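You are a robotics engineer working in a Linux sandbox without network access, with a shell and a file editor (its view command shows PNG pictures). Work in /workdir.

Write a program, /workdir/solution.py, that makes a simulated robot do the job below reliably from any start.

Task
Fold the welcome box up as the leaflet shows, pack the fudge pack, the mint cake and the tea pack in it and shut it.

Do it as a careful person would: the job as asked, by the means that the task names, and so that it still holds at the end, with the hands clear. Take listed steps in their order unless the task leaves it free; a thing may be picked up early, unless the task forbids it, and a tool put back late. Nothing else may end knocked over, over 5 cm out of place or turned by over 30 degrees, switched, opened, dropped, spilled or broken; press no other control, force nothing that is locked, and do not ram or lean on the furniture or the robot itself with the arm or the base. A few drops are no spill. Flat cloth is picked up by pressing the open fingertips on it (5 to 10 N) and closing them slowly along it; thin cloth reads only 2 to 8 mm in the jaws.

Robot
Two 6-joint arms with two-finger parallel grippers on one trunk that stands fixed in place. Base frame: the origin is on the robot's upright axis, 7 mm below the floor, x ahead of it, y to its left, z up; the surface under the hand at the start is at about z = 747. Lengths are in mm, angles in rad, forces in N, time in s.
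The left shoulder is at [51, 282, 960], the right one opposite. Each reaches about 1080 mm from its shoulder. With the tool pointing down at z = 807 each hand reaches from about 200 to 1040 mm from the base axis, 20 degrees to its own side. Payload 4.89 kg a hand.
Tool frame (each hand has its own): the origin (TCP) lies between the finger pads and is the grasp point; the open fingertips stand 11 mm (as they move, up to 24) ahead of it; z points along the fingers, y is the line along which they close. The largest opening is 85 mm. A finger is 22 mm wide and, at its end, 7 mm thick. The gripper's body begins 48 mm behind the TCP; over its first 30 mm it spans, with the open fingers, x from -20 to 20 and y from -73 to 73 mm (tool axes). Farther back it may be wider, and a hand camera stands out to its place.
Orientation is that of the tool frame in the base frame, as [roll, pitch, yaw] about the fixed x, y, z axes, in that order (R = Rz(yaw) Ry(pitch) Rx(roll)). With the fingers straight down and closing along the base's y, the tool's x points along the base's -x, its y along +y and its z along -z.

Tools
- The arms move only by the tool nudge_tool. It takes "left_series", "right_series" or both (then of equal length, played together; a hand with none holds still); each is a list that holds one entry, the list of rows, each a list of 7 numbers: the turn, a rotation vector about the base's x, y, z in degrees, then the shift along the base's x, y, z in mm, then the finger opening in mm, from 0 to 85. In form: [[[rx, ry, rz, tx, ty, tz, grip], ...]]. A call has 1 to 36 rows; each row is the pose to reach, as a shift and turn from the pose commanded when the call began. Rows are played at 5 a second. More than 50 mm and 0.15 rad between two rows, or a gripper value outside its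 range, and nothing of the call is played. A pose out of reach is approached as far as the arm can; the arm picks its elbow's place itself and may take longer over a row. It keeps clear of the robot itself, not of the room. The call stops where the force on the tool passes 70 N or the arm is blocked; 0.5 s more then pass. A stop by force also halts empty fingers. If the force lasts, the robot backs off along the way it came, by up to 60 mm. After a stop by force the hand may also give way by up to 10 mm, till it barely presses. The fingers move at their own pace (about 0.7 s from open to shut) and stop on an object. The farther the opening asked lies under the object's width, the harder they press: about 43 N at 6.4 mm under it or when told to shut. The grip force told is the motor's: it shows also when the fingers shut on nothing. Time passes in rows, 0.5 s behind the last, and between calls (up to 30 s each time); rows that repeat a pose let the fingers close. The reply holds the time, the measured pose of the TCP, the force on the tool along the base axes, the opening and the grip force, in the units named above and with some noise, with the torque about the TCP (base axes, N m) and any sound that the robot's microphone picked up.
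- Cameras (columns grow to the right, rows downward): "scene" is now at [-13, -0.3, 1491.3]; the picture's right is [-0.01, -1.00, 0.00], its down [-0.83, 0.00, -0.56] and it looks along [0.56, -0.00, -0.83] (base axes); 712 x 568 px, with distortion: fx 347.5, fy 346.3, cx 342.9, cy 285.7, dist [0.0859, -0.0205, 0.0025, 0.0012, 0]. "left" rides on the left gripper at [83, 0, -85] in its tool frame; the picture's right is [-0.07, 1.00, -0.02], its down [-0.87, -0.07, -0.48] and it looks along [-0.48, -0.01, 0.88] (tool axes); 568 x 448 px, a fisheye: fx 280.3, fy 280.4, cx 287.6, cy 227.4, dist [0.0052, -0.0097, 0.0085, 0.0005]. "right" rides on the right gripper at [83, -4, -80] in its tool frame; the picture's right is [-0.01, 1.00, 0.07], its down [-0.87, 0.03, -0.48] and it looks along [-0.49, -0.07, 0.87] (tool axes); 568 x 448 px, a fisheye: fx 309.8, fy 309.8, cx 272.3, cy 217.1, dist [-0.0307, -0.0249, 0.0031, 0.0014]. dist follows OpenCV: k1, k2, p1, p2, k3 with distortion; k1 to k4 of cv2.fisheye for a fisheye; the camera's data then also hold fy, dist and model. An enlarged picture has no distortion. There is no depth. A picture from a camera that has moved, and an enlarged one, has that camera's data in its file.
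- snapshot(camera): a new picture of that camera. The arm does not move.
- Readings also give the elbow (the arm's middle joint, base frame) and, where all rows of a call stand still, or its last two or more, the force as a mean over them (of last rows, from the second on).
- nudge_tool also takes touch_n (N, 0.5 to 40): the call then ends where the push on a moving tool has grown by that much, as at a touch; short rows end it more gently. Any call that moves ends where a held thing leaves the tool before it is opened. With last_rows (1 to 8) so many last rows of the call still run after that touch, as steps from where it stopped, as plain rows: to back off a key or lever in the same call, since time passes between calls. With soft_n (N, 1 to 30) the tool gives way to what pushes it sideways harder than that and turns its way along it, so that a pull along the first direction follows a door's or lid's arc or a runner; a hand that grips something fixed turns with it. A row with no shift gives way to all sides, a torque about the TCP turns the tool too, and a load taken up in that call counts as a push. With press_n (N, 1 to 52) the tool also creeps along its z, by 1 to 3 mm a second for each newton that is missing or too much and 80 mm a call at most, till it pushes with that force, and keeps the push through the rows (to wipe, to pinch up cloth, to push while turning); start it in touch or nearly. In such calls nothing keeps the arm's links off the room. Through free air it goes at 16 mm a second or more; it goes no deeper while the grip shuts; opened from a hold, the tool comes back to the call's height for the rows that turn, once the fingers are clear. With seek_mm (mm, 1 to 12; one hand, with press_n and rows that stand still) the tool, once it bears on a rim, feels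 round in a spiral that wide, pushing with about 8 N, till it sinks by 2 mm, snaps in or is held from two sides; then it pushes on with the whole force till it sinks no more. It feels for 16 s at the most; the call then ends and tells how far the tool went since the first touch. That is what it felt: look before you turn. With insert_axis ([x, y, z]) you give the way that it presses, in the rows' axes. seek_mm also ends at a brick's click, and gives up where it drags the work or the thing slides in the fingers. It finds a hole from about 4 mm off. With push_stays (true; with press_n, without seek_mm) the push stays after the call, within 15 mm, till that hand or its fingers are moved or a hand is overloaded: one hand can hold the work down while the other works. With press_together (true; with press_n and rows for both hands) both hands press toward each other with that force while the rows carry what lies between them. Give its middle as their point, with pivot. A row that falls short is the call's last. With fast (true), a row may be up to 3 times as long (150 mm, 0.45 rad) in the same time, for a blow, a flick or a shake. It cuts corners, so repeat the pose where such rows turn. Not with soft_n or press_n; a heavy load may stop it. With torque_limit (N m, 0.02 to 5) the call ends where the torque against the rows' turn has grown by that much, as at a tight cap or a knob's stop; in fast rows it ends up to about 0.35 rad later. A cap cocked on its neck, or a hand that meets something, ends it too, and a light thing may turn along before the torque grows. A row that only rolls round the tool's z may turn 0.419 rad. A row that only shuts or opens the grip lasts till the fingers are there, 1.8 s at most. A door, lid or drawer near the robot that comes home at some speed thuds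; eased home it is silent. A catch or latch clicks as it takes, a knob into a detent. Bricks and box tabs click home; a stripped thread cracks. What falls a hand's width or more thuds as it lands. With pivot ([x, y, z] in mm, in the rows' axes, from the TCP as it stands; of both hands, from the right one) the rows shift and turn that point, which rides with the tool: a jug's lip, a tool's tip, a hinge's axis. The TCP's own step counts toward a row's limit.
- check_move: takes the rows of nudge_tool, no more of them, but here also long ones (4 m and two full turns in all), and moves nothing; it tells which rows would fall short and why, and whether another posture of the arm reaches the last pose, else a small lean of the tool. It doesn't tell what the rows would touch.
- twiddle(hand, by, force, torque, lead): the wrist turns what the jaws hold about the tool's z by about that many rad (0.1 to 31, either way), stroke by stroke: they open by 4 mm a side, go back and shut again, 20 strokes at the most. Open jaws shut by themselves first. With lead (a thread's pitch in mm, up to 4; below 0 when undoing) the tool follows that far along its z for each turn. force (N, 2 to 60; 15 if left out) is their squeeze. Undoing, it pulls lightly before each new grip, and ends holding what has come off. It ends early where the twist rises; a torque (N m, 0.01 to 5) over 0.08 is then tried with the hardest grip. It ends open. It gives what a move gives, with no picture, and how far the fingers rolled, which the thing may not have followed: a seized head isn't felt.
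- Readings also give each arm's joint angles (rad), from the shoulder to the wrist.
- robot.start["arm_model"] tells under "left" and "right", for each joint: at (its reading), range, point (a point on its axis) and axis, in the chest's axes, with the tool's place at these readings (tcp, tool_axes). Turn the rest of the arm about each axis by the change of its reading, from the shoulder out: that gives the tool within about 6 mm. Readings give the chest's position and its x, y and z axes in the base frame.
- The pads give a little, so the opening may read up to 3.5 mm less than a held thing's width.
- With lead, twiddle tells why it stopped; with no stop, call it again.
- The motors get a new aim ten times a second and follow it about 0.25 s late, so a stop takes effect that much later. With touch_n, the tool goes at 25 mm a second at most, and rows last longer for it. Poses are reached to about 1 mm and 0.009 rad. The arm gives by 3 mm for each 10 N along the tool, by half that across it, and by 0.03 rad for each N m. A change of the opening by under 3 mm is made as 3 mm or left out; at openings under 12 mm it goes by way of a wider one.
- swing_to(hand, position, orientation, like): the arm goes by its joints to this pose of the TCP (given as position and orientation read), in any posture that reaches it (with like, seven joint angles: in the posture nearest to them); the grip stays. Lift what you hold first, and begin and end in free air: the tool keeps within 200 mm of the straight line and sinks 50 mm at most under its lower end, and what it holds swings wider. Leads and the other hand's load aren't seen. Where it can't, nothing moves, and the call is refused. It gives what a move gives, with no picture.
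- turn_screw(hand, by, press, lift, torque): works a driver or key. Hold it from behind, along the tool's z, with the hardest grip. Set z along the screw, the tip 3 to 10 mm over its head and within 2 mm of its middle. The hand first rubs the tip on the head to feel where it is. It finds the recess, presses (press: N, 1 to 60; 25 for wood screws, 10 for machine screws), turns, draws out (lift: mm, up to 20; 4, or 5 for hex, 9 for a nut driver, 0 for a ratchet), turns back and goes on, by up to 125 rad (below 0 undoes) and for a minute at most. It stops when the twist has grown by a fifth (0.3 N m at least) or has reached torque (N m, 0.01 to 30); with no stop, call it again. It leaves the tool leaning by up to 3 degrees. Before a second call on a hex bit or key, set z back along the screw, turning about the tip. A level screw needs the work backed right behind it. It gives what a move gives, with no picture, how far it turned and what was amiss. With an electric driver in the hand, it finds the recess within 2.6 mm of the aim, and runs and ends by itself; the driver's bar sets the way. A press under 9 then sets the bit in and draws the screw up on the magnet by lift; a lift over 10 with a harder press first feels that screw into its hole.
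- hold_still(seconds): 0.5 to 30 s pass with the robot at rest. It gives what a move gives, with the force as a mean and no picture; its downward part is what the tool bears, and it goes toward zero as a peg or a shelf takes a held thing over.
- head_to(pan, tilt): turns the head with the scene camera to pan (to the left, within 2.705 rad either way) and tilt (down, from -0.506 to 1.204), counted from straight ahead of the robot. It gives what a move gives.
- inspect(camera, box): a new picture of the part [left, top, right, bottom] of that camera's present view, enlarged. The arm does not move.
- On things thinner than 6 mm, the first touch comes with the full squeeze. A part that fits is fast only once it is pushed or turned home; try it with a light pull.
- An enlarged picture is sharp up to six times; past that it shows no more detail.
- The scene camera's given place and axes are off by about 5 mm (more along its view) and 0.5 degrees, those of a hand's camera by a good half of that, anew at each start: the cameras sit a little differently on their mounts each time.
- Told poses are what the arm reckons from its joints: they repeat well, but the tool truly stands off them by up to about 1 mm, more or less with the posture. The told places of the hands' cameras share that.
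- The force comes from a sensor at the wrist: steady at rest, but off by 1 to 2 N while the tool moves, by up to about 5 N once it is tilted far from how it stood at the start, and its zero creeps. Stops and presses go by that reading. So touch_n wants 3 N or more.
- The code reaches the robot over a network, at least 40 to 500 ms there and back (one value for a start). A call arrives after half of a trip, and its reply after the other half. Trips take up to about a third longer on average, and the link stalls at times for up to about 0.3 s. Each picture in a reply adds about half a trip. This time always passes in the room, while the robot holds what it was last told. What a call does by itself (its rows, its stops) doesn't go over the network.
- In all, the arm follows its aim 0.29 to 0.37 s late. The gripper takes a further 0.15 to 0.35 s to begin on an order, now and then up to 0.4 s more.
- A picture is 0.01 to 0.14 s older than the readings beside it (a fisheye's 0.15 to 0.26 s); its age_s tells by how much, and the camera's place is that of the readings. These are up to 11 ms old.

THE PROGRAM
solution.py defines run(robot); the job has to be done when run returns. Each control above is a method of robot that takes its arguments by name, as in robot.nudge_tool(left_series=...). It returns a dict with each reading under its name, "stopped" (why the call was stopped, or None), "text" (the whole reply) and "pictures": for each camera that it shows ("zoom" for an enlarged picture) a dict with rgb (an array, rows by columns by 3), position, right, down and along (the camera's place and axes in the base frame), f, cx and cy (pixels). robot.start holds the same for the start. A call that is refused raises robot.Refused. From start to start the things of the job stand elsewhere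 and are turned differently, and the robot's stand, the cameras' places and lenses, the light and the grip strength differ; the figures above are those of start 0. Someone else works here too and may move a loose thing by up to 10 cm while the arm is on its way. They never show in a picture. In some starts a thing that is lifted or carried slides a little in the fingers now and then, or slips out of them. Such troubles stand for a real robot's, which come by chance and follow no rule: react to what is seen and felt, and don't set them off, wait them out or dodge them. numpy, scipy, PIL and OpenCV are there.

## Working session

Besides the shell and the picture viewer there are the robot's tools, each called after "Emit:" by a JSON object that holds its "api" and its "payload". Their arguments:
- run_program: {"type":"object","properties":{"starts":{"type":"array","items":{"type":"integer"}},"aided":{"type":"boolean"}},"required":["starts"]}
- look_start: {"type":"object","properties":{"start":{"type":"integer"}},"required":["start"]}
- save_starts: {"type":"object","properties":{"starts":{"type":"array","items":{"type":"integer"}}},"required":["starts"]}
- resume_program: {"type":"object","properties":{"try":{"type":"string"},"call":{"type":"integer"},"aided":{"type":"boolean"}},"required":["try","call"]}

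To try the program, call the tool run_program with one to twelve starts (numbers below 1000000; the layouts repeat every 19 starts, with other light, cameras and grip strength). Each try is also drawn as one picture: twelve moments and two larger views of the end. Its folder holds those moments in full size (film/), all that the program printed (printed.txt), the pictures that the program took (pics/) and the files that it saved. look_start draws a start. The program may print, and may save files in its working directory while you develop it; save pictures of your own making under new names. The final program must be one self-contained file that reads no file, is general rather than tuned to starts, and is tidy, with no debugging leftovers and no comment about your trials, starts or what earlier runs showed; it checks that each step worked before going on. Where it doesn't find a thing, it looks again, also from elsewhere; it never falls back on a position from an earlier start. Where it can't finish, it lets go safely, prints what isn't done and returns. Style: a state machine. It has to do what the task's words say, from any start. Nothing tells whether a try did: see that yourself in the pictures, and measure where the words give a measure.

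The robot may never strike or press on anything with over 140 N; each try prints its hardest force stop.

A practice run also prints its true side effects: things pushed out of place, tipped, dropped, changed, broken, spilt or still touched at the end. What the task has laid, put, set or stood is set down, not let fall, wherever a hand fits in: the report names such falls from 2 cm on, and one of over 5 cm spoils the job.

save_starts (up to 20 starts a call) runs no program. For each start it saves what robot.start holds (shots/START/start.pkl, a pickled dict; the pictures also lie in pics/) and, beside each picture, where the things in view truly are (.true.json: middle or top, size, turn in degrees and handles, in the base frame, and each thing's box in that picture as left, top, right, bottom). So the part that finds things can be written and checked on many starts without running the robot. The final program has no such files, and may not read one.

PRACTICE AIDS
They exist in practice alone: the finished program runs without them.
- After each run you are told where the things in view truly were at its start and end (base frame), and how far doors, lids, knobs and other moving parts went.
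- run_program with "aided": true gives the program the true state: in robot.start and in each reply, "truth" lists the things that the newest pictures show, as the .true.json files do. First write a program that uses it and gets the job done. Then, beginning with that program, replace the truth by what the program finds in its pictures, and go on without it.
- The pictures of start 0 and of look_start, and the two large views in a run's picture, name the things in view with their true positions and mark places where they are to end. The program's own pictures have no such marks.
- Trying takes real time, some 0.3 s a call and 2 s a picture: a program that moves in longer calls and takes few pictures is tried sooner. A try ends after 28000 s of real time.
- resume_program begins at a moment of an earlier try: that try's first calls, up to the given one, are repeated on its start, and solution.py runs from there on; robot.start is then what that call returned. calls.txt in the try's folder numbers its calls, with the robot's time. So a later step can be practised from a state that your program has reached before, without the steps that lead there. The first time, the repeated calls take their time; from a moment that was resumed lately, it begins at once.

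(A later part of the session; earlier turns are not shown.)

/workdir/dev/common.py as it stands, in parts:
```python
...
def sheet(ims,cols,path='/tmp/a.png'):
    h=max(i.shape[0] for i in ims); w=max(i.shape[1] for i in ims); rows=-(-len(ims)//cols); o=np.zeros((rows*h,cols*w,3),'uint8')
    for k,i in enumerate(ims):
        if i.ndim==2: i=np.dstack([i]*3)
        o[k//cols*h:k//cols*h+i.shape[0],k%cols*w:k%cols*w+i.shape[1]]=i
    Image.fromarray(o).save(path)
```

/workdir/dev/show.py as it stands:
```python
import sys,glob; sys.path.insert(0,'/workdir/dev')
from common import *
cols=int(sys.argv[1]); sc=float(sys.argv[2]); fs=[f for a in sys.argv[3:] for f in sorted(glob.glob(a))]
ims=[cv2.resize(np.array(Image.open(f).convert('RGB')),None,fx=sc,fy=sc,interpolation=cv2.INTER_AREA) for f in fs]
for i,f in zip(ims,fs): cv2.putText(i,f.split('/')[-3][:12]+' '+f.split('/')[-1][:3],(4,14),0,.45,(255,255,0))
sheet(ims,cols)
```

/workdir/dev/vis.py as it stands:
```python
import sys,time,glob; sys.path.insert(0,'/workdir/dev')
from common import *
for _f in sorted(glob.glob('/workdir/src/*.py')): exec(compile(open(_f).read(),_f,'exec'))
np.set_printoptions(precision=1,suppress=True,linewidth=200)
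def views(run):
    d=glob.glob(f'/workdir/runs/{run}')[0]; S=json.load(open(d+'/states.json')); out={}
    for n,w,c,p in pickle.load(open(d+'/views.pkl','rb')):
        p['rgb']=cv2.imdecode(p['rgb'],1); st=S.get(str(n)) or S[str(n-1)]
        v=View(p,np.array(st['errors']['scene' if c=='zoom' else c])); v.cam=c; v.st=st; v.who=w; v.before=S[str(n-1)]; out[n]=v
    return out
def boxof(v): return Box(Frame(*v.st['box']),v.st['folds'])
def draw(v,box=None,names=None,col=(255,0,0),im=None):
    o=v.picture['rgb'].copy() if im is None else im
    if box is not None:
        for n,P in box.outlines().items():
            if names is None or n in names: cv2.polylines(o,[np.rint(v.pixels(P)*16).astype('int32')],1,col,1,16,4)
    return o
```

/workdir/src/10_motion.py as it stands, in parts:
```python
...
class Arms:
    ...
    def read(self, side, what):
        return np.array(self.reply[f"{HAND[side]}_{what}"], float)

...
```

Emit:
{"api": "run_program", "payload": {"starts": [0,6], "aided": true}}

```text
start 0: the program ran to its end; ended at 591 s after 302 calls; force stops 1, the hardest at 70 N; side effects: none; picture: runs/058_start0/film.png
truly, at the start (base frame, mm): welcome box middle [429.0, -17.0, 749.0], turned -107.0 degrees; fudge pack middle [436.0, 345.0, 758.0], turned -34.0 degrees; welcome box inside top [433.0, -18.0, 750.0], turned -107.0 degrees; mint cake middle [633.0, -325.0, 755.0], turned 140.0 degrees; tea pack middle [504.0, -369.0, 759.0], turned 72.0 degrees; welcome box left inner wall middle [490.0, 178.0, 749.0], turned to 0.0 degrees (shut 90.0, open 0.0); welcome box left back ear middle [557.0, 78.0, 749.0], turned to 0.0 degrees (shut 90.0, open 0.0); welcome box left lid wing middle [645.0, 37.0, 749.0],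 turned to 0.0 degrees (shut 90.0, open 0.0); welcome box left wall top middle [479.0, 145.0, 749.0], turned to 0.0 degrees (shut 90.0, open 0.0); welcome box right lid wing middle [577.0, -184.0, 749.0], turned to 0.0 degrees (shut 90.0, open 0.0); welcome box left outer wall middle [469.0, 112.0, 749.0], turned to 0.0 degrees (shut 90.0, open 0.0); welcome box right back ear middle [481.0, -168.0, 749.0], turned to 0.0 degrees (shut 90.0, open 0.0); masking tape middle [874.0, 433.0, 759.0], turned -77.0 degrees; box leaflet middle [906.0, -10.0, 880.0], turned -89.0 degrees; welcome box right inner wall middle [368.0, -212.0, 749.0], turned to 0.0 degrees (shut 90.0, open 0.0); welcome box right wall top middle [379.0, -179.0, 749.0], turned to 0.0 degrees (shut 90.0, open 0.0)
truly, at the end (base frame, mm): welcome box middle [532.0, 9.0, 749.0], turned -91.0 degrees; fudge pack middle [532.0, 59.0, 761.0], turned 0.0 degrees; welcome box inside top [536.0, 9.0, 750.0], turned -91.0 degrees; mint cake middle [530.0, -17.0, 758.0], turned 179.0 degrees; tea pack middle [504.0, -369.0, 759.0], turned 72.0 degrees; welcome box left lid wing middle [603.0, 123.0, 875.0], turned to 0.0 degrees (shut 90.0, open 0.0); welcome box right lid wing middle [598.0, -108.0, 875.0], turned to 1.4 degrees (shut 90.0, open 0.0); welcome box left wall top middle [534.0, 109.0, 812.0], turned to 84.9 degrees (shut 90.0, open 0.0); welcome box right wall top middle [530.0, -91.0, 812.0], turned to 86.2 degrees (shut 90.0, open 0.0); welcome box left outer wall middle [534.0, 113.0, 781.0], turned to 89.6 degrees (shut 90.0, open 0.0); welcome box left inner wall middle [534.0, 106.0, 781.0], turned to 94.4 degrees (shut 90.0, open 0.0); welcome box right outer wall middle [530.0, -94.0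, 781.0], turned to 89.6 degrees (shut 90.0, open 0.0); welcome box right inner wall middle [530.0, -87.0, 781.0], turned to 93.2 degrees (shut 90.0, open 0.0); welcome box tuck flap middle [607.0, 8.0, 964.0], turned to -1.0 degrees (shut 90.0, open 0.0); welcome box right back ear middle [566.0, -92.0, 779.0], turned to 89.6 degrees (shut 90.0, open 0.0)
truly, parts that move: welcome box left inner wall turns from 90 (shut) to 0 (open) degrees: 0 at the start, 0 to 108.8 on the way, 94.4 at the end; welcome box left back ear turns from 90 (shut) to 0 (open) degrees: 0 at the start, -27.8 to 158.8 on the way, 89.6 at the end; welcome box left lid wing turns from 90 (shut) to 0 (open) degrees: 0 at the start, 0 to 0 on the way, 0 at the end; welcome box left wall top turns from 90 (shut) to 0 (open) degrees: 0 at the start, 0 to 99.2 on the way, 84.9 at the end; welcome box right lid wing turns from 90 (shut) to 0 (open) degrees: 0 at the start, 0 to 7.4 on the way, 1.4 at the end; welcome box left outer wall turns from 90 (shut) to 0 (open) degrees: 0 at the start, 0 to 90.3 on the way, 89.6 at the end; welcome box right back ear turns from 90 (shut) to 0 (open) degrees: 0 at the start, -27.8 to 158.7 on the way, 89.6 at the end; welcome box right inner wall turns from 90 (shut) to 0 (open) degrees: 0 at the start, 0 to 105 on the way, 93.2 at the end

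start 6: the program ran to its end; ended at 440 s after 171 calls; force stops 1, the hardest at 85 N; side effects: welcome box right inner is still touched; picture: runs/058_start6/film.png
truly, at the start (base frame, mm): welcome box middle [674.0, -28.0, 735.0], turned -80.0 degrees; fudge pack middle [649.0, 383.0, 745.0], turned 165.0 degrees; welcome box inside top [678.0, -27.0, 736.0], turned -80.0 degrees; mint cake middle [577.0, -336.0, 742.0], turned 143.0 degrees; tea pack middle [883.0, -224.0, 746.0], turned -167.0 degrees; welcome box left inner wall middle [638.0, 173.0, 735.0], turned to 0.0 degrees (shut 90.0, open 0.0); welcome box left wall top middle [644.0, 139.0, 735.0], turned to 0.0 degrees (shut 90.0, open 0.0); welcome box right front ear middle [604.0, -171.0, 735.0], turned to -0.0 degrees (shut 90.0, open 0.0); welcome box left outer wall middle [650.0, 105.0, 735.0], turned to 0.0 degrees (shut 90.0, open 0.0); welcome box left front ear middle [559.0, 82.0, 735.0], turned to -0.0 degrees (shut 90.0, open 0.0); welcome box right inner wall middle [710.0, -229.0, 735.0], turned to 0.0 degrees (shut 90.0, open 0.0); welcome box right wall top middle [704.0, -195.0, 735.0], turned to 0.0 degrees (shut 90.0, open 0.0); welcome box right outer wall middle [698.0, -161.0, 735.0], turned to 0.0 degrees (shut 90.0, open 0.0); welcome box left back ear middle [744.0, 115.0, 735.0], turned to 0.0 degrees (shut 90.0, open 0.0); welcome box front wall middle [580.0, -45.0, 735.0], turned to 0.0 degrees (shut 90.0, open 0.0); welcome box right back ear middle [789.0, -138.0, 735.0], turned to 0.0 degrees (shut 90.0, open 0.0)
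truly, at the end (base frame, mm): welcome box middle [563.0, -560.0, 754.0], turned 60.0 degrees; fudge pack middle [649.0, 383.0, 745.0], turned 165.0 degrees; welcome box inside top [559.0, -558.0, 756.0], turned 60.0 degrees; mint cake middle [577.0, -336.0, 742.0], turned 143.0 degrees; tea pack middle [848.0, -307.0, 746.0], turned 162.0 degrees; welcome box right inner wall middle [640.0, -429.0, 854.0], turned to 32.4 degrees (shut 90.0, open 0.0); welcome box right wall top middle [639.0, -431.0, 820.0], turned to 12.9 degrees (shut 90.0, open 0.0); welcome box right lid wing middle [527.0, -434.0, 897.0], turned to -0.1 degrees (shut 90.0, open 0.0); welcome box right outer wall middle [626.0, -453.0, 795.0], turned to 32.5 degrees (shut 90.0, open 0.0); welcome box right back ear middle [574.0, -459.0, 808.0], turned to 87.5 degrees (shut 90.0, open 0.0); welcome box right front ear middle [642.0, -499.0, 804.0], turned to 88.8 degrees (shut 90.0, open 0.0); welcome box lid middle [470.0, -532.0, 874.0], turned to -4.1 degrees (shut 90.0, open 0.0); welcome box front wall middle [617.0, -598.0, 785.0], turned to 86.9 degrees (shut 90.0, open 0.0); welcome box back wall middle [499.0, -529.0, 785.0], turned to 78.2 degrees (shut 90.0, open 0.0); welcome box tuck flap middle [440.0, -533.0, 959.0], turned to -1.0 degrees (shut 90.0, open 0.0); welcome box left back ear middle [474.0, -629.0, 771.0], turned to 89.6 degrees (shut 90.0, open 0.0)
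truly, parts that move: welcome box left inner wall turns from 90 (shut) to 0 (open) degrees: 0 at the start, 0 to 0 on the way, -0 at the end; welcome box left wall top turns from 90 (shut) to 0 (open) degrees: 0 at the start, 0 to 0.3 on the way, 0.3 at the end; welcome box right front ear turns from 90 (shut) to 0 (open) degrees: -0 at the start, -27.9 to 161.4 on the way, 88.8 at the end; welcome box left outer wall turns from 90 (shut) to 0 (open) degrees: 0 at the start, 0 to 0.1 on the way, 0.1 at the end; welcome box left front ear turns from 90 (shut) to 0 (open) degrees: -0 at the start, -27.9 to 160.9 on the way, 88.6 at the end; welcome box right inner wall turns from 90 (shut) to 0 (open) degrees: 0 at the start, 0 to 129.9 on the way, 32.4 at the end; welcome box right wall top turns from 90 (shut) to 0 (open) degrees: 0 at the start, -6.3 to 90.6 on the way, 12.9 at the end; welcome box right outer wall turns from 90 (shut) to 0 (open) degrees: 0 at the start, 0 to 90.4 on the way, 32.5 at the end
```

```bash
cd /workdir && sed 's/ *$//' runs/058_start0/printed.txt | awk '($1+0>=48 && $1+0<232) || ($1=="#" ) || /^[A-Z]/' | grep -v -E 'withdraw|insp$|snap$' | cut -c1-170 | head -230
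```

```text
# 19 find_blank err(0.1,-0.3,0.6) 0.3
# [-2.8  1.7  7.1 -0.2  0.  -0.3] [-0.1 -2.6 -1.3  0.3  0.2  0.1] [-1.2  0.2  0.4  0.1 -0.1 -0. ]
# site 1 [480.  -20.  746.9] 0.0 [535.    0.  746.9] 0.0
# 22 place_blank 0.1s err(0.3,-0.2,0.6) 0.3 a1.00
# 29 place_blank 0.1s err(0.1,-0.1,0.6) -0.3 a1.00
# 36 place_blank 0.1s err(0.4,-0.3,0.6) 0.4 a1.00
# 36 raise_front 0.1s err(0.4,-0.5,0.6) 0.4 a1.00
# 48 raise_front 0.2s err(0.5,-0.1,0.6) 0.2 a0.98
#    F 88/89
# 48 raise_back 0.2s err(0.4,0.1,0.6) 0.2 a0.99 lid2/-0
49 115s travel l(30,25,20.2) F(1,-2,1) r(117,254,9.5) F(-0,0,-0)
50 116s land r(117,255,0.1) F(0,0,1)
51 118s bear_down l(31,25,8.3) F(1,-2,2)
52 119s bear_down l(31,25,7.9) F(-1,-7,25)
53 121s pry_lid r(115,249,0.7) F(3,12,-1)
54 126s pry_lid r(115,230,65.7) F(5,11,4) B=2 Rwing=7 lid=31
55 128s pry_lid hold
56 130s pry_lid r(118,253,24.2) F(0,0,0) B=-0 Rwing=1 lid=12
57 132s lift_back_wall r(114,246,3.4) F(-0,6,1)
58 138s lift_back_wall r(114,120,154.7) F(0,3,1) B=53 Rwing=5 lid=33
59 141s lift_back_wall hold
60 143s lift_back_wall r(115,232,48.5) F(1,0,0) B=20 Rwing=1 lid=13
61 145s travel l(-140,-5,20.2) F(1,-2,1)
62 147s bear_down l(-140,-5,9.1) F(0,-2,2)
63 148s bear_down l(-140,-5,9.0) F(1,-7,30)
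64 156s stand_back_wall r(10,33,28.2) F(4,5,22) B=141 LBe=-7 RBe=-6 lid=16
65 159s stand_back_wall hold B=145 LBe=-20 RBe=-20 lid=14
66 165s stand_back_wall l(-41,-96,172.6) F(-0,-3,1) LBe=-24 RBe=-24 flap=-4 lid=-23
67 167s stand_back_wall hold
68 171s stand_back_wall l(-141,-5,20.0) F(1,-2,1) B=148 LBe=-28 RBe=-28 lid=-2
69 173s stand_back_wall l(-140,-5,8.9) F(2,-7,27)
70 178s stand_back_wall r(215,100,44.8) F(1,-1,1) LBe=-13 RBe=-13
# 72 raise_back 0.3s err(-0.2,0.1,0.6) 0.3 a0.95 B88/148 flap2/-1
# 72 place_box 0.3s err(-0.2,1.1,0.6) 0.3 a0.85 B165/148
73 186s travel l(-205,-0,20.3) F(0,-2,1) r(205,0,19.6) F(-0,1,2)
74 188s slide l(-205,0,6.4) F(0,-1,2)
75 189s slide r(205,1,6.5) F(-0,1,4)
76 192s slide l(-224,59,5.9) F(0,-9,17) r(188,50,5.9) F(5,-6,19) w@528,-4,749,0,t0
77 193s slide l(-224,61,25.1) F(0,-2,0) r(186,51,24.9) F(0,1,1)
# 79 place_box 0.3s err(-0.1,0.7,0.6) -0.4 a0.75 B167/148
# 79 fold_ears 0.2s err(-0.0,-0.3,0.6) -0.4 a0.97 B82/148
#    F 88/88
#    LFe 0/-22
#    F 88/88
#    LBe 0/-13
80 202s hold_floor l(-200,0,49.7) F(1,-4,1) r(30,-5,16.5) F(-0,1,2) B=83
81 203s bear_down r(30,-5,6.1) F(-0,1,3)
82 204s bear_down r(30,-4,5.6) F(1,-3,20)
83 209s fold_ears l(-64,-44,22.1) F(1,-3,1) F=82 LFe=164
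84 212s fold_ears hold
85 214s fold_ears l(-185,-10,40.2) F(1,-4,1) LFe=91
86 219s fold_ears l(-64,43,22.6) F(1,-4,1) B=75 LBe=159
87 221s fold_ears hold
88 224s fold_ears l(-185,10,40.1) F(2,-3,1) LBe=88
# 90 fold_ears 0.3s err(-0.1,-0.4,0.6) -0.3 a0.93
#    F 80/81
#    LFe 92/91
#    F 80/81
#    LBe 0/88
#    F 80/81
#    RFe 0/-22
#    F 80/81
#    RBe 0/-13
91 235s hold_floor l(-30,-5,15.6) F(1,-1,1) r(200,-0,50.1) F(0,1,5)
92 236s bear_down l(-30,-5,5.6) F(0,-1,2)
93 238s bear_down l(-30,-5,5.1) F(-1,-5,19)
94 243s fold_ears r(64,-44,22.4) F(0,2,4) F=80 RFe=163
95 245s fold_ears hold
96 247s fold_ears r(185,-11,40.3) F(-0,0,4) RFe=90
97 252s fold_ears r(64,43,22.5) F(1,-0,5) RBe=159
98 254s fold_ears hold
99 256s fold_ears r(184,9,40.6) F(-0,1,5) RBe=88
# 101 fold_ears 0.2s err(-0.2,0.5,0.6) -0.4 a0.93 B80/76 lid-7/-3
#    F 78/80
#    LFe 92/91
#    F 78/80
#    LBe 0/88
#    F 78/80
#    RFe 92/90
#    F 78/80
#    RBe 0/88
# 101 square_walls 0.2s err(-0.2,0.6,0.6) -0.3 a0.97 B80/76 lid-7/-3
#    F 78/80
102 266s hold_floor l(-30,-5,16.7) F(1,-1,0) r(225,20,60.2) F(0,0,-0)
103 267s bear_down l(-30,-5,5.9) F(1,-1,1)
104 268s bear_down l(-30,-5,5.2) F(-1,-5,19)
105 272s square_front_wall r(70,-111,45.0) F(0,1,0)
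106 274s square_front_wall r(70,-75,45.0) F(0,-1,0) F=91
107 277s square_front_wall r(225,20,60.2) F(-0,0,-0)
108 280s square_back_wall r(30,101,45.4) F(2,-1,1) B=79
109 282s square_back_wall r(30,72,45.2) F(1,0,0) B=92
110 285s square_back_wall r(215,100,44.5) F(1,-0,0) B=87
# 112 square_walls 0.2s err(-0.1,0.3,0.6) -0.4 a0.95 B90/87 lid-6/-3 flap3/-1
#    F 89/90
# 112 roll_sides 0.2s err(-0.1,0.3,0.6) -0.4 a0.95 B90/87 lid-6/-3 flap3/-1
113 295s hold_floor l(-30,-5,15.8) F(0,-1,0) r(252,0,30.7) F(0,1,1)
114 296s bear_down l(-30,-5,5.6) F(0,-1,1)
115 297s bear_down l(-30,-5,5.2) F(-2,-6,26)
116 299s pry_side_wall r(250,0,9.5) F(0,0,-0)
117 301s land r(250,0,0.0) F(0,1,1)
118 302s land l(-30,-5,5.1) F(-1,-7,29)
119 304s pry_side_wall r(244,0,0.2) F(15,0,3)
120 309s pry_side_wall r(213,0,54.9) F(7,-0,7) Rinner=50 Rrim=10
121 311s pry_side_wall hold
122 313s pry_side_wall r(250,-0,24.7) F(-0,1,-0) Rinner=25 Rrim=1
123 314s lift_side_wall r(238,-1,1.7) F(0,-0,0)
124 321s lift_side_wall r(111,-0,109.4) F(2,-1,1) Rinner=49 Router=66 Rrim=11
125 323s lift_side_wall r(232,-0,38.8) F(-0,0,0) Rinner=26 Router=29 Rrim=1
126 327s crease_rim r(117,-0,58.9) F(2,1,-1) Router=88
127 332s crease_rim r(96,0,65.6) F(-0,-3,19) Rrim=90
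128 337s crease_rim hold Rrim=92
129 338s crease_rim r(216,-1,69.6) F(-0,0,-0) Router=47 Rrim=52
130 345s roll_side_wall r(76,-0,61.9) F(2,2,3) Router=85
131 346s roll_side_wall r(75,0,49.7) F(1,0,3) Rinner=29 Router=87 Rrim=63
132 350s roll_side_wall r(87,-0,14.7) F(-1,0,0) RBe=90 Rinner=54 Router=90 Rrim=99 stopped in row 13 (right hand): the held thing left the tool; the commanded pose is now
133 352s roll_side_wall l(-30,-4,5.1) F(-2,-7,29)
134 353s roll_side_wall r(87,-0,14.9) F(-0,2,0)
135 355s roll_side_wall r(93,-1,13.4) F(-4,-0,7) g22.3/16 Rinner=79 Rrim=86
136 358s roll_side_wall r(99,-0,13.5) F(-1,0,7) g9.3/26 Rinner=105 Rrim=75
137 360s roll_side_wall r(100,-1,85.3) F(-0,0,-1) Rinner=99 Rrim=80
138 361s seat_rim r(99,-0,80.3) F(-0,0,0)  heard: click, click
139 363s bear_down r(99,-1,67.1) F(1,0,1)
140 364s bear_down l(-30,-4,5.0) F(-2,-4,29)
141 365s bear_down r(98,-0,65.8) F(0,-3,16) Rinner=94 Rrim=86
142 369s seat_rim hold
143 370s seat_rim r(99,-1,79.7) F(0,0,-1)
# 145 roll_sides 0.2s err(-0.6,-0.2,0.6) -0.4 a0.95 B91/88 lid-7/-3 flap3/-1
# 145 roll_sides 0.2s err(-0.8,-0.3,0.6) -0.4 a0.96 B91/88 lid-7/-3 flap3/-1
146 378s hold_floor l(-252,0,28.7) F(-0,-0,0) r(30,-5,15.6) F(-1,1,2)
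147 380s bear_down r(30,-5,6.1) F(-0,0,3)
148 381s bear_down r(30,-5,5.3) F(2,-5,28)
149 382s pry_side_wall l(-251,-0,10.7) F(-0,-0,0)
150 384s land l(-251,-0,-0.2) F(1,0,0)
151 385s land r(30,-5,5.2) F(2,-5,30)
152 387s pry_side_wall l(-244,-0,0.2) F(-16,1,3)
153 392s pry_side_wall l(-213,-0,55.0) F(-6,-1,6) Linner=51 Lrim=11
154 394s pry_side_wall hold
155 396s pry_side_wall l(-250,-0,24.9) F(0,0,-0) Linner=25 Lrim=1
156 398s lift_side_wall l(-239,-0,1.5) F(-0,-0,-0)
157 404s lift_side_wall l(-111,-0,109.8) F(-1,1,2) Linner=48 Louter=66 Lrim=11
158 406s lift_side_wall l(-233,-0,38.6) F(-0,-0,0) Linner=26 Louter=29 Lrim=1
159 410s crease_rim l(-117,-1,58.2) F(-2,-0,-0) Louter=89
160 415s crease_rim l(-97,-0,65.5) F(-0,-4,19) Lrim=90
161 420s crease_rim hold Lrim=92
162 422s crease_rim l(-216,-0,69.7) F(-0,-0,-0) Louter=47 Lrim=52
163 428s roll_side_wall l(-77,-0,62.1) F(-2,-2,0) Louter=84 w@531,-4,749,-1,t0
164 430s roll_side_wall l(-76,-0,49.5) F(-0,-3,1) Linner=29 Louter=87 Lrim=64
165 434s roll_side_wall l(-87,-1,14.4) F(1,0,2) Linner=54 Louter=90 Lrim=99
166 436s roll_side_wall l(-93,-0,12.7) F(6,-1,6) g22.9/16 LFe=90 Linner=79 Lrim=86
167 438s roll_side_wall l(-100,-0,13.0) F(3,-0,7) g9.3/20 Linner=109 Lrim=71
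168 440s roll_side_wall l(-101,-1,84.3) F(0,-0,-1) Linner=101 Lrim=79
169 442s seat_rim l(-100,-0,79.4) F(0,-0,0)
170 444s bear_down l(-99,-0,66.4) F(-0,-1,1) Linner=97 Lrim=82 heard: click, click
171 445s bear_down r(30,-4,5.2) F(1,-5,31)
172 446s bear_down l(-98,-1,65.7) F(-0,-5,17) Linner=95 Lrim=85
173 450s seat_rim hold
174 452s seat_rim l(-99,0,80.1) F(0,-0,-0)
# 176 roll_sides 0.2s err(-0.5,0.1,0.6) -0.5 a0.76 B92/88 lid-6/-3 flap2/-1 Louter0/90 Linner0/94
# 176 roll_sides 0.2s err(0.1,0.3,0.6) -0.4 a0.95 B92/88 lid-6/-3 flap3/-1 Linner92/94
# 176 fill_box 0.2s err(0.3,0.9,0.6) -0.3 a0.96 B90/88 flap2/-1
178 0s can_reach chec  every row is in reach
179 460s look_closely l(-319,-47,95.4) F(0,0,0) B=89
181 462s take l(-347,-97,34.8) F(1,-0,0)
182 464s take l(-347,-97,6.8) F(1,-1,0)
183 466s take l(-348,-97,6.6) F(1,-0,-1) g43.5/7
184 469s take l(-348,-97,6.5) F(0,-0,-1) g42.9/25
186 471s carry l(-250,-11,42.3) F(0,-0,-1) g42.9/24 f@522,246,794,-1,t0
188 474s carry l(-26,-0,81.2) F(0,0,-1) g42.9/24 f@529,22,833,-1,t0
189 478s set_down l(-26,0,9.1) F(0,-1,1) g42.9/24 f@530,22,761,-1,t0
190 480s set_down l(-26,1,8.7) F(0,-0,-0)
191 482s set_down l(-26,0,46.7) F(1,-0,-1)
192 484s put_in_box l(18,-0,9.2) F(1,-1,-1)
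193 486s put_in_box l(-28,-0,9.8) F(1,0,-1) f@530,59,761,0,t0 w@531,9,749,-1,t0
194 487s put_in_box l(-1,0,13.9) F(0,0,-1)
195 488s put_in_box l(-1,-6,101.0) F(1,0,-0)
# 197 fill_box 0.2s err(-0.4,1.1,0.6) 0.1 a0.95 B88/89 lid-1/-3 flap2/-1
199 0s can_reach chec  every row is in reach
200 497s look_closely r(364,152,95.9) F(-0,-0,0)
202 499s take r(332,110,35.8) F(-1,0,0)
203 501s take r(332,110,7.4) F(-1,1,0)
204 504s take r(332,110,7.2) F(-1,1,-0) g42.9/16
206 506s carry r(250,-11,42.9) F(-1,1,-0) g42.9/16 m@514,-241,792,179,t0
208 510s carry r(26,-1,81.6) F(-1,0,0) g42.9/16 m@528,-18,831,179,t0
209 514s set_down r(26,-0,9.1) F(-1,0,1) g42.9/16 m@529,-17,758,179,t0
210 516s set_down r(26,1,8.9) F(-1,1,2)
211 517s set_down r(26,0,47.7) F(-1,1,0)
212 519s put_in_box r(-18,0,19.5) F(2,1,5)  stops so far: 1, the hardest at 70 N stopped in row 6 (right hand): the force on the tool passed its limit at 70 N (the readin
Trouble with packing the fudge pack, the mint cake and the tea pack: stopped in row 6 (right hand): the force on the tool passed its limit at 70 N (the readings are from 
# 214 fill_box 0.2s err(0.3,0.7,0.6) 0.4 a0.96 flap2/-1
216 525s glances head  stops so far: 1, the hardest at 70 N
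218 527s glances head  stops so far: 1, the hardest at 70 N
220 529s glances head  stops so far: 1, the hardest at 70 N
222 530s glances head  stops so far: 1, the hardest at 70 N
Trouble with packing the fudge pack, the mint cake and the tea pack: cannot see the mint cake
# 225 fill_box 0.2s err(0.2,0.9,0.6) 0.3 a0.95 flap2/-1
227 534s glances head  stops so far: 1, the hardest at 70 N
229 536s glances head  stops so far: 1, the hardest at 70 N
231 538s glances head  stops so far: 1, the hardest at 70 N
Trouble with packing the fudge pack, the mint cake and the tea pack: the mint cake is out of reach
# 241 fill_box 0.2s err(0.3,0.7,0.6) 0.3 a0.96 flap2/-1
Trouble with packing the fudge pack, the mint cake and the tea pack: the mint cake is out of reach
# 257 fill_box 0.2s err(0.2,0.8,0.6) 0.3 a0.96 flap3/-1
Trouble with packing the fudge pack, the mint cake and the tea pack: cannot see the mint cake
# 268 fill_box 0.2s err(0.4,0.9,0.6) 0.4 a0.96 flap2/-1
Trouble with packing the fudge pack, the mint cake and the tea pack: cannot see the mint cake
# 279 fill_box 0.2s err(0.3,0.9,0.6) 0.3 a0.96 flap3/-1
Trouble with packing the fudge pack, the mint cake and the tea pack: cannot see the mint cake
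# 290 fill_box 0.2s err(0.2,0.6,0.6) 0.3 a0.96 flap3/-1
Trouble with packing the fudge pack, the mint cake and the tea pack: cannot see the mint cake
# 301 fill_box 0.1s err(0.2,0.2,0.6) 0.4 a0.96 flap3/-1
Trouble with packing the fudge pack, the mint cake and the tea pack: it still is not right
Not done: packing the fudge pack, the mint cake and the tea pack; folding the tuck flap; shutting the lid
```

```bash
cd /workdir && cat > dev/log.sh <<'E'
# log.sh run from to
awk -v a=$2 -v b=$3 '{n=($1=="#")?$2+0:$1+0; if(n>0)m=n; if(m>=a&&m<=b)print}' /workdir/runs/$1/printed.txt | sed 's/ *$//; s/stops so far: [0-9]*, the hardest at [0-9]* N//' | grep -v -E 'insp *$|snap *$|^$' | cut -c1-${4:-200}
E
sh dev/log.sh 058_start6 20 175 | grep -E '^# [0-9s]|stopped|Trouble|stand_back|square|_side|rim|reach|w@'; python3 dev/show.py 3 0.6 'runs/058_start6/film/*' >/dev/null; ls runs/058_start6/film
```

```text
# site 1 [650.   20.  732.6] -18.0 [650.   20.  732.6] -18.0
22 0s can_reach chec  every row is in reach
# 38 place_blank 0.1s err(-0.4,-0.4,0.9) -0.1 a1.00
42 81s slide l(-143,27,5.8) F(-1,-6,15) r(38,-58,6.3) F(5,3,11) w@655,15,735,-14,t0
# 45 place_blank 0.1s err(0.3,-0.5,0.9) -0.5 a1.00
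49 95s slide l(-102,-27,5.8) F(4,-2,16) r(94,13,5.9) F(2,5,11) w@651,20,735,-18,t0
# 52 place_blank 0.1s err(-0.5,-0.3,0.9) -0.0 a1.00
# 52 raise_front 0.1s err(-0.5,-0.3,0.9) -0.0 a1.00
# 64 raise_front 0.1s err(0.3,-0.5,0.9) -0.4 a0.97
# 64 raise_back 0.2s err(0.2,-0.9,0.9) -0.5 a0.99
80 185s stand_back_wall r(10,33,27.9) F(3,6,18) B=140 LBe=-6 RBe=-5 lid=15
81 188s stand_back_wall hold B=145 LBe=-18 RBe=-18
82 194s stand_back_wall l(-40,-96,172.4) F(0,-2,1) LBe=-22 RBe=-22 flap=-4 lid=-22
83 196s stand_back_wall hold
84 200s stand_back_wall l(-141,-4,20.0) F(-1,1,2) B=147 LBe=-26 RBe=-26 lid=-2
85 202s stand_back_wall l(-140,-6,8.9) F(1,-5,24)
86 205s stand_back_wall r(216,99,45.2) F(1,-4,-1) LBe=-11 RBe=-11
# 88 raise_back 0.3s err(-0.4,-0.7,0.9) -0.3 a0.95 B87/147 lid-4/-2 flap2/-4
# 88 place_box 0.2s err(-0.6,0.4,0.9) -0.3 a0.80 B162/147
# 88 fold_ears 0.2s err(-0.5,-0.7,0.9) -0.3 a0.95 B87/147 flap2/-4
# 99 fold_ears 0.2s err(-0.4,-0.5,0.9) -0.3 a0.93 B77/75 lid-4/-2 flap2/-4
# 110 fold_ears 0.2s err(-0.5,-0.6,0.9) -0.4 a0.95 B79/75 lid-7/-2 flap3/-4
# 110 square_walls 0.2s err(-0.6,-0.6,0.9) -0.4 a0.95 B78/75 lid-6/-2 flap2/-4
114 285s square_front_wall r(70,-111,44.8) F(1,0,-1)
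115 287s square_front_wall r(70,-75,44.9) F(1,-2,-1) F=92
116 290s square_front_wall r(225,20,60.3) F(-1,0,-1) F=88
117 294s square_back_wall r(31,102,45.9) F(1,-3,-1) B=79 flap=-1
118 297s square_back_wall r(30,72,45.7) F(1,-2,-2) B=91
119 300s square_back_wall r(214,98,45.6) F(1,-3,-2) B=87 w@654,21,735,-18,t0
# 121 square_walls 0.2s err(-0.0,-1.1,0.9) 0.3 a0.95 B89/87 lid-6/-2 flap3/-1
# 121 roll_sides 0.2s err(-0.0,-1.1,0.9) 0.3 a0.94 B89/87 lid-6/-2 flap3/-1
125 313s pry_side_wall r(251,-1,10.9) F(0,1,-0)
128 317s pry_side_wall r(244,-0,0.1) F(13,-1,4)
129 322s pry_side_wall r(213,-0,54.3) F(7,0,6) Rinner=49 Rrim=11
130 324s pry_side_wall hold
131 326s pry_side_wall r(250,-1,24.9) F(-0,0,-1) Rinner=24 Rrim=1
132 328s lift_side_wall r(238,-1,1.4) F(0,0,-0)
133 334s lift_side_wall r(111,-1,109.6) F(1,1,1) Rinner=50 Router=64 Rrim=12
134 336s lift_side_wall r(232,-1,38.5) F(-0,0,-0) Rinner=25 Router=28 Rrim=1
135 340s crease_rim r(117,-1,58.8) F(2,0,-0) Router=87
136 345s crease_rim r(96,0,65.7) F(-1,-1,17) Router=90 Rrim=89
137 349s crease_rim hold Rrim=91
138 352s crease_rim r(216,-0,69.6) F(0,0,-1) Router=48 Rrim=51
139 358s roll_side_wall r(77,0,61.0) F(4,-1,0) Router=82
140 360s roll_side_wall r(77,0,47.1) F(6,0,-1) g72.0/9 Rinner=40 Router=71 Rrim=61 w@657,25,735,-19,t0
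141 364s roll_side_wall r(80,1,26.4) F(-18,1,14) g51.1/33 B=92 RBe=95 Rinner=129 Router=85 Rrim=-0
142 366s roll_side_wall r(85,1,22.2) F(-22,2,16) g48.7/34 RBe=90 Rrim=4 Rwing=3 w@656,18,735,-19,t0
143 368s roll_side_wall r(91,1,19.9) F(-23,1,10) g47.5/37 Router=87 Rwing=8 w@654,13,735,-19,t0
144 370s roll_side_wall r(99,0,76.6) F(-0,0,-0) B=86 Rinner=80 Router=50 Rrim=27 Rwing=-0 w@649,6,735,-19,t0  stopped in row 4 (left hand): the force on the tool passed its limit at 85 N (the readings
Trouble with rolling the side walls over: stopped in row 4 (left hand): the force on the tool passed its limit at 85 N (the readings are from after the stop); the commanded pose is now the measured on
# 146 roll_sides 0.2s err(0.2,-0.9,0.9) -0.1 a0.73 B89/86 lid-8/-2 flap2/-1 Router90/50 Rinner92/76
150 388s crease_rim r(117,-0,58.1) F(1,0,-1) Router=89 
151 393s crease_rim r(96,0,65.3) F(-2,-3,17) Rinner=91 Router=58 
152 398s crease_rim hold  
153 399s crease_rim r(216,-0,69.7) F(0,0,-2) RBe=85 Rinner=76 Router=44 
154 406s roll_side_wall r(76,0,61.5) F(4,-3,0) RBe=89 Router=86 
155 407s roll_side_wall r(75,-0,49.0) F(3,-1,-1)  
156 411s roll_side_wall r(88,-0,14.2) F(0,0,-0) Rinner=110 Router=89 Rrim=45 
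157 413s roll_side_wall r(94,-0,9.7) F(-0,1,-2) Rinner=119 Rrim=51 
158 416s roll_side_wall r(99,0,9.6) F(-3,0,-1) g9.1/23 Rinner=121 Router=90 Rrim=58 
159 418s roll_side_wall r(100,-1,84.7) F(-0,0,-1) Rinner=76 Router=51 Rrim=26 
160 419s seat_rim r(100,0,80.6) F(3,-3,3) g7.9/44 Router=46 
161 420s bear_down r(101,1,76.8) F(3,1,2) g5.5/42 Rinner=73 Router=32 Rrim=35 w@655,18,735,-19,t0 
163 422s bear_down r(101,1,70.4) F(4,2,3) g5.5/42 Rinner=76 Router=28 Rrim=40 
164 426s seat_rim hold  
165 427s seat_rim r(99,1,80.0) F(2,3,0) g5.3/42 Router=36 Rrim=30 
166 431s withdraw l(-298,-345,298.6) F(-0,0,0) r(459,-85,298.8) F(-0,0,-2) g2.9/38 B=80 RBe=88 Rinner=5 Router=12 Rrim=-6 w@433,-417,802,80,t89 
167 0s look insp w@433,-417,803,84,t89
# 169 roll_sides 2.2s err(470.1,-67.4,68.9) 104.9 a0.06 B86/80 lid-2/-4 Router50/12 Rinner76/5
170 439s hold_floor l(-187,197,157.1) F(-1,-0,1) r(199,3,148.0) F(-1,0,-1) g2.9/38 B=78 Rinner=32 Router=32 Rrim=13 w@556,-560,754,150,t11 left hand out of reach, approached as far as the arm can: row
Trouble with rolling the side walls over: a pose is out of reach
171 440s withdraw l(-194,197,157.5) F(0,-0,0) r(206,4,148.3) F(0,0,-1) g2.9/38 w@563,-560,754,150,t11 left hand out of reach, approached as far as the arm can: row 2 (row 2: the arm would meet the oth
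  File "solution.py", line 1380, in roll_sides
    raise StepFailed(stopped)
<run_path>.StepFailed: a pose is out of reach
    raise StepFailed(stopped)
<run_path>.StepFailed: a pose is out of reach
00_0s.png
01_23s.png
02_43s.png
03_62s.png
04_76s.png
05_104s.png
06_148s.png
07_188s.png
08_242s.png
09_304s.png
10_380s.png
11_440s.png
```

```bash
cd /workdir; cat > /tmp/v.py <<'E'
exec(open('/workdir/dev/vis.py').read())
V=views('058_start0'); W=views('058_start6')
ims=[draw(V[101]),draw(W[110]),draw(V[214]),draw(V[185]),draw(V[187]),draw(V[207])]
sheet(ims,3)
E
python3 /tmp/v.py
```

```text
(no output)
```

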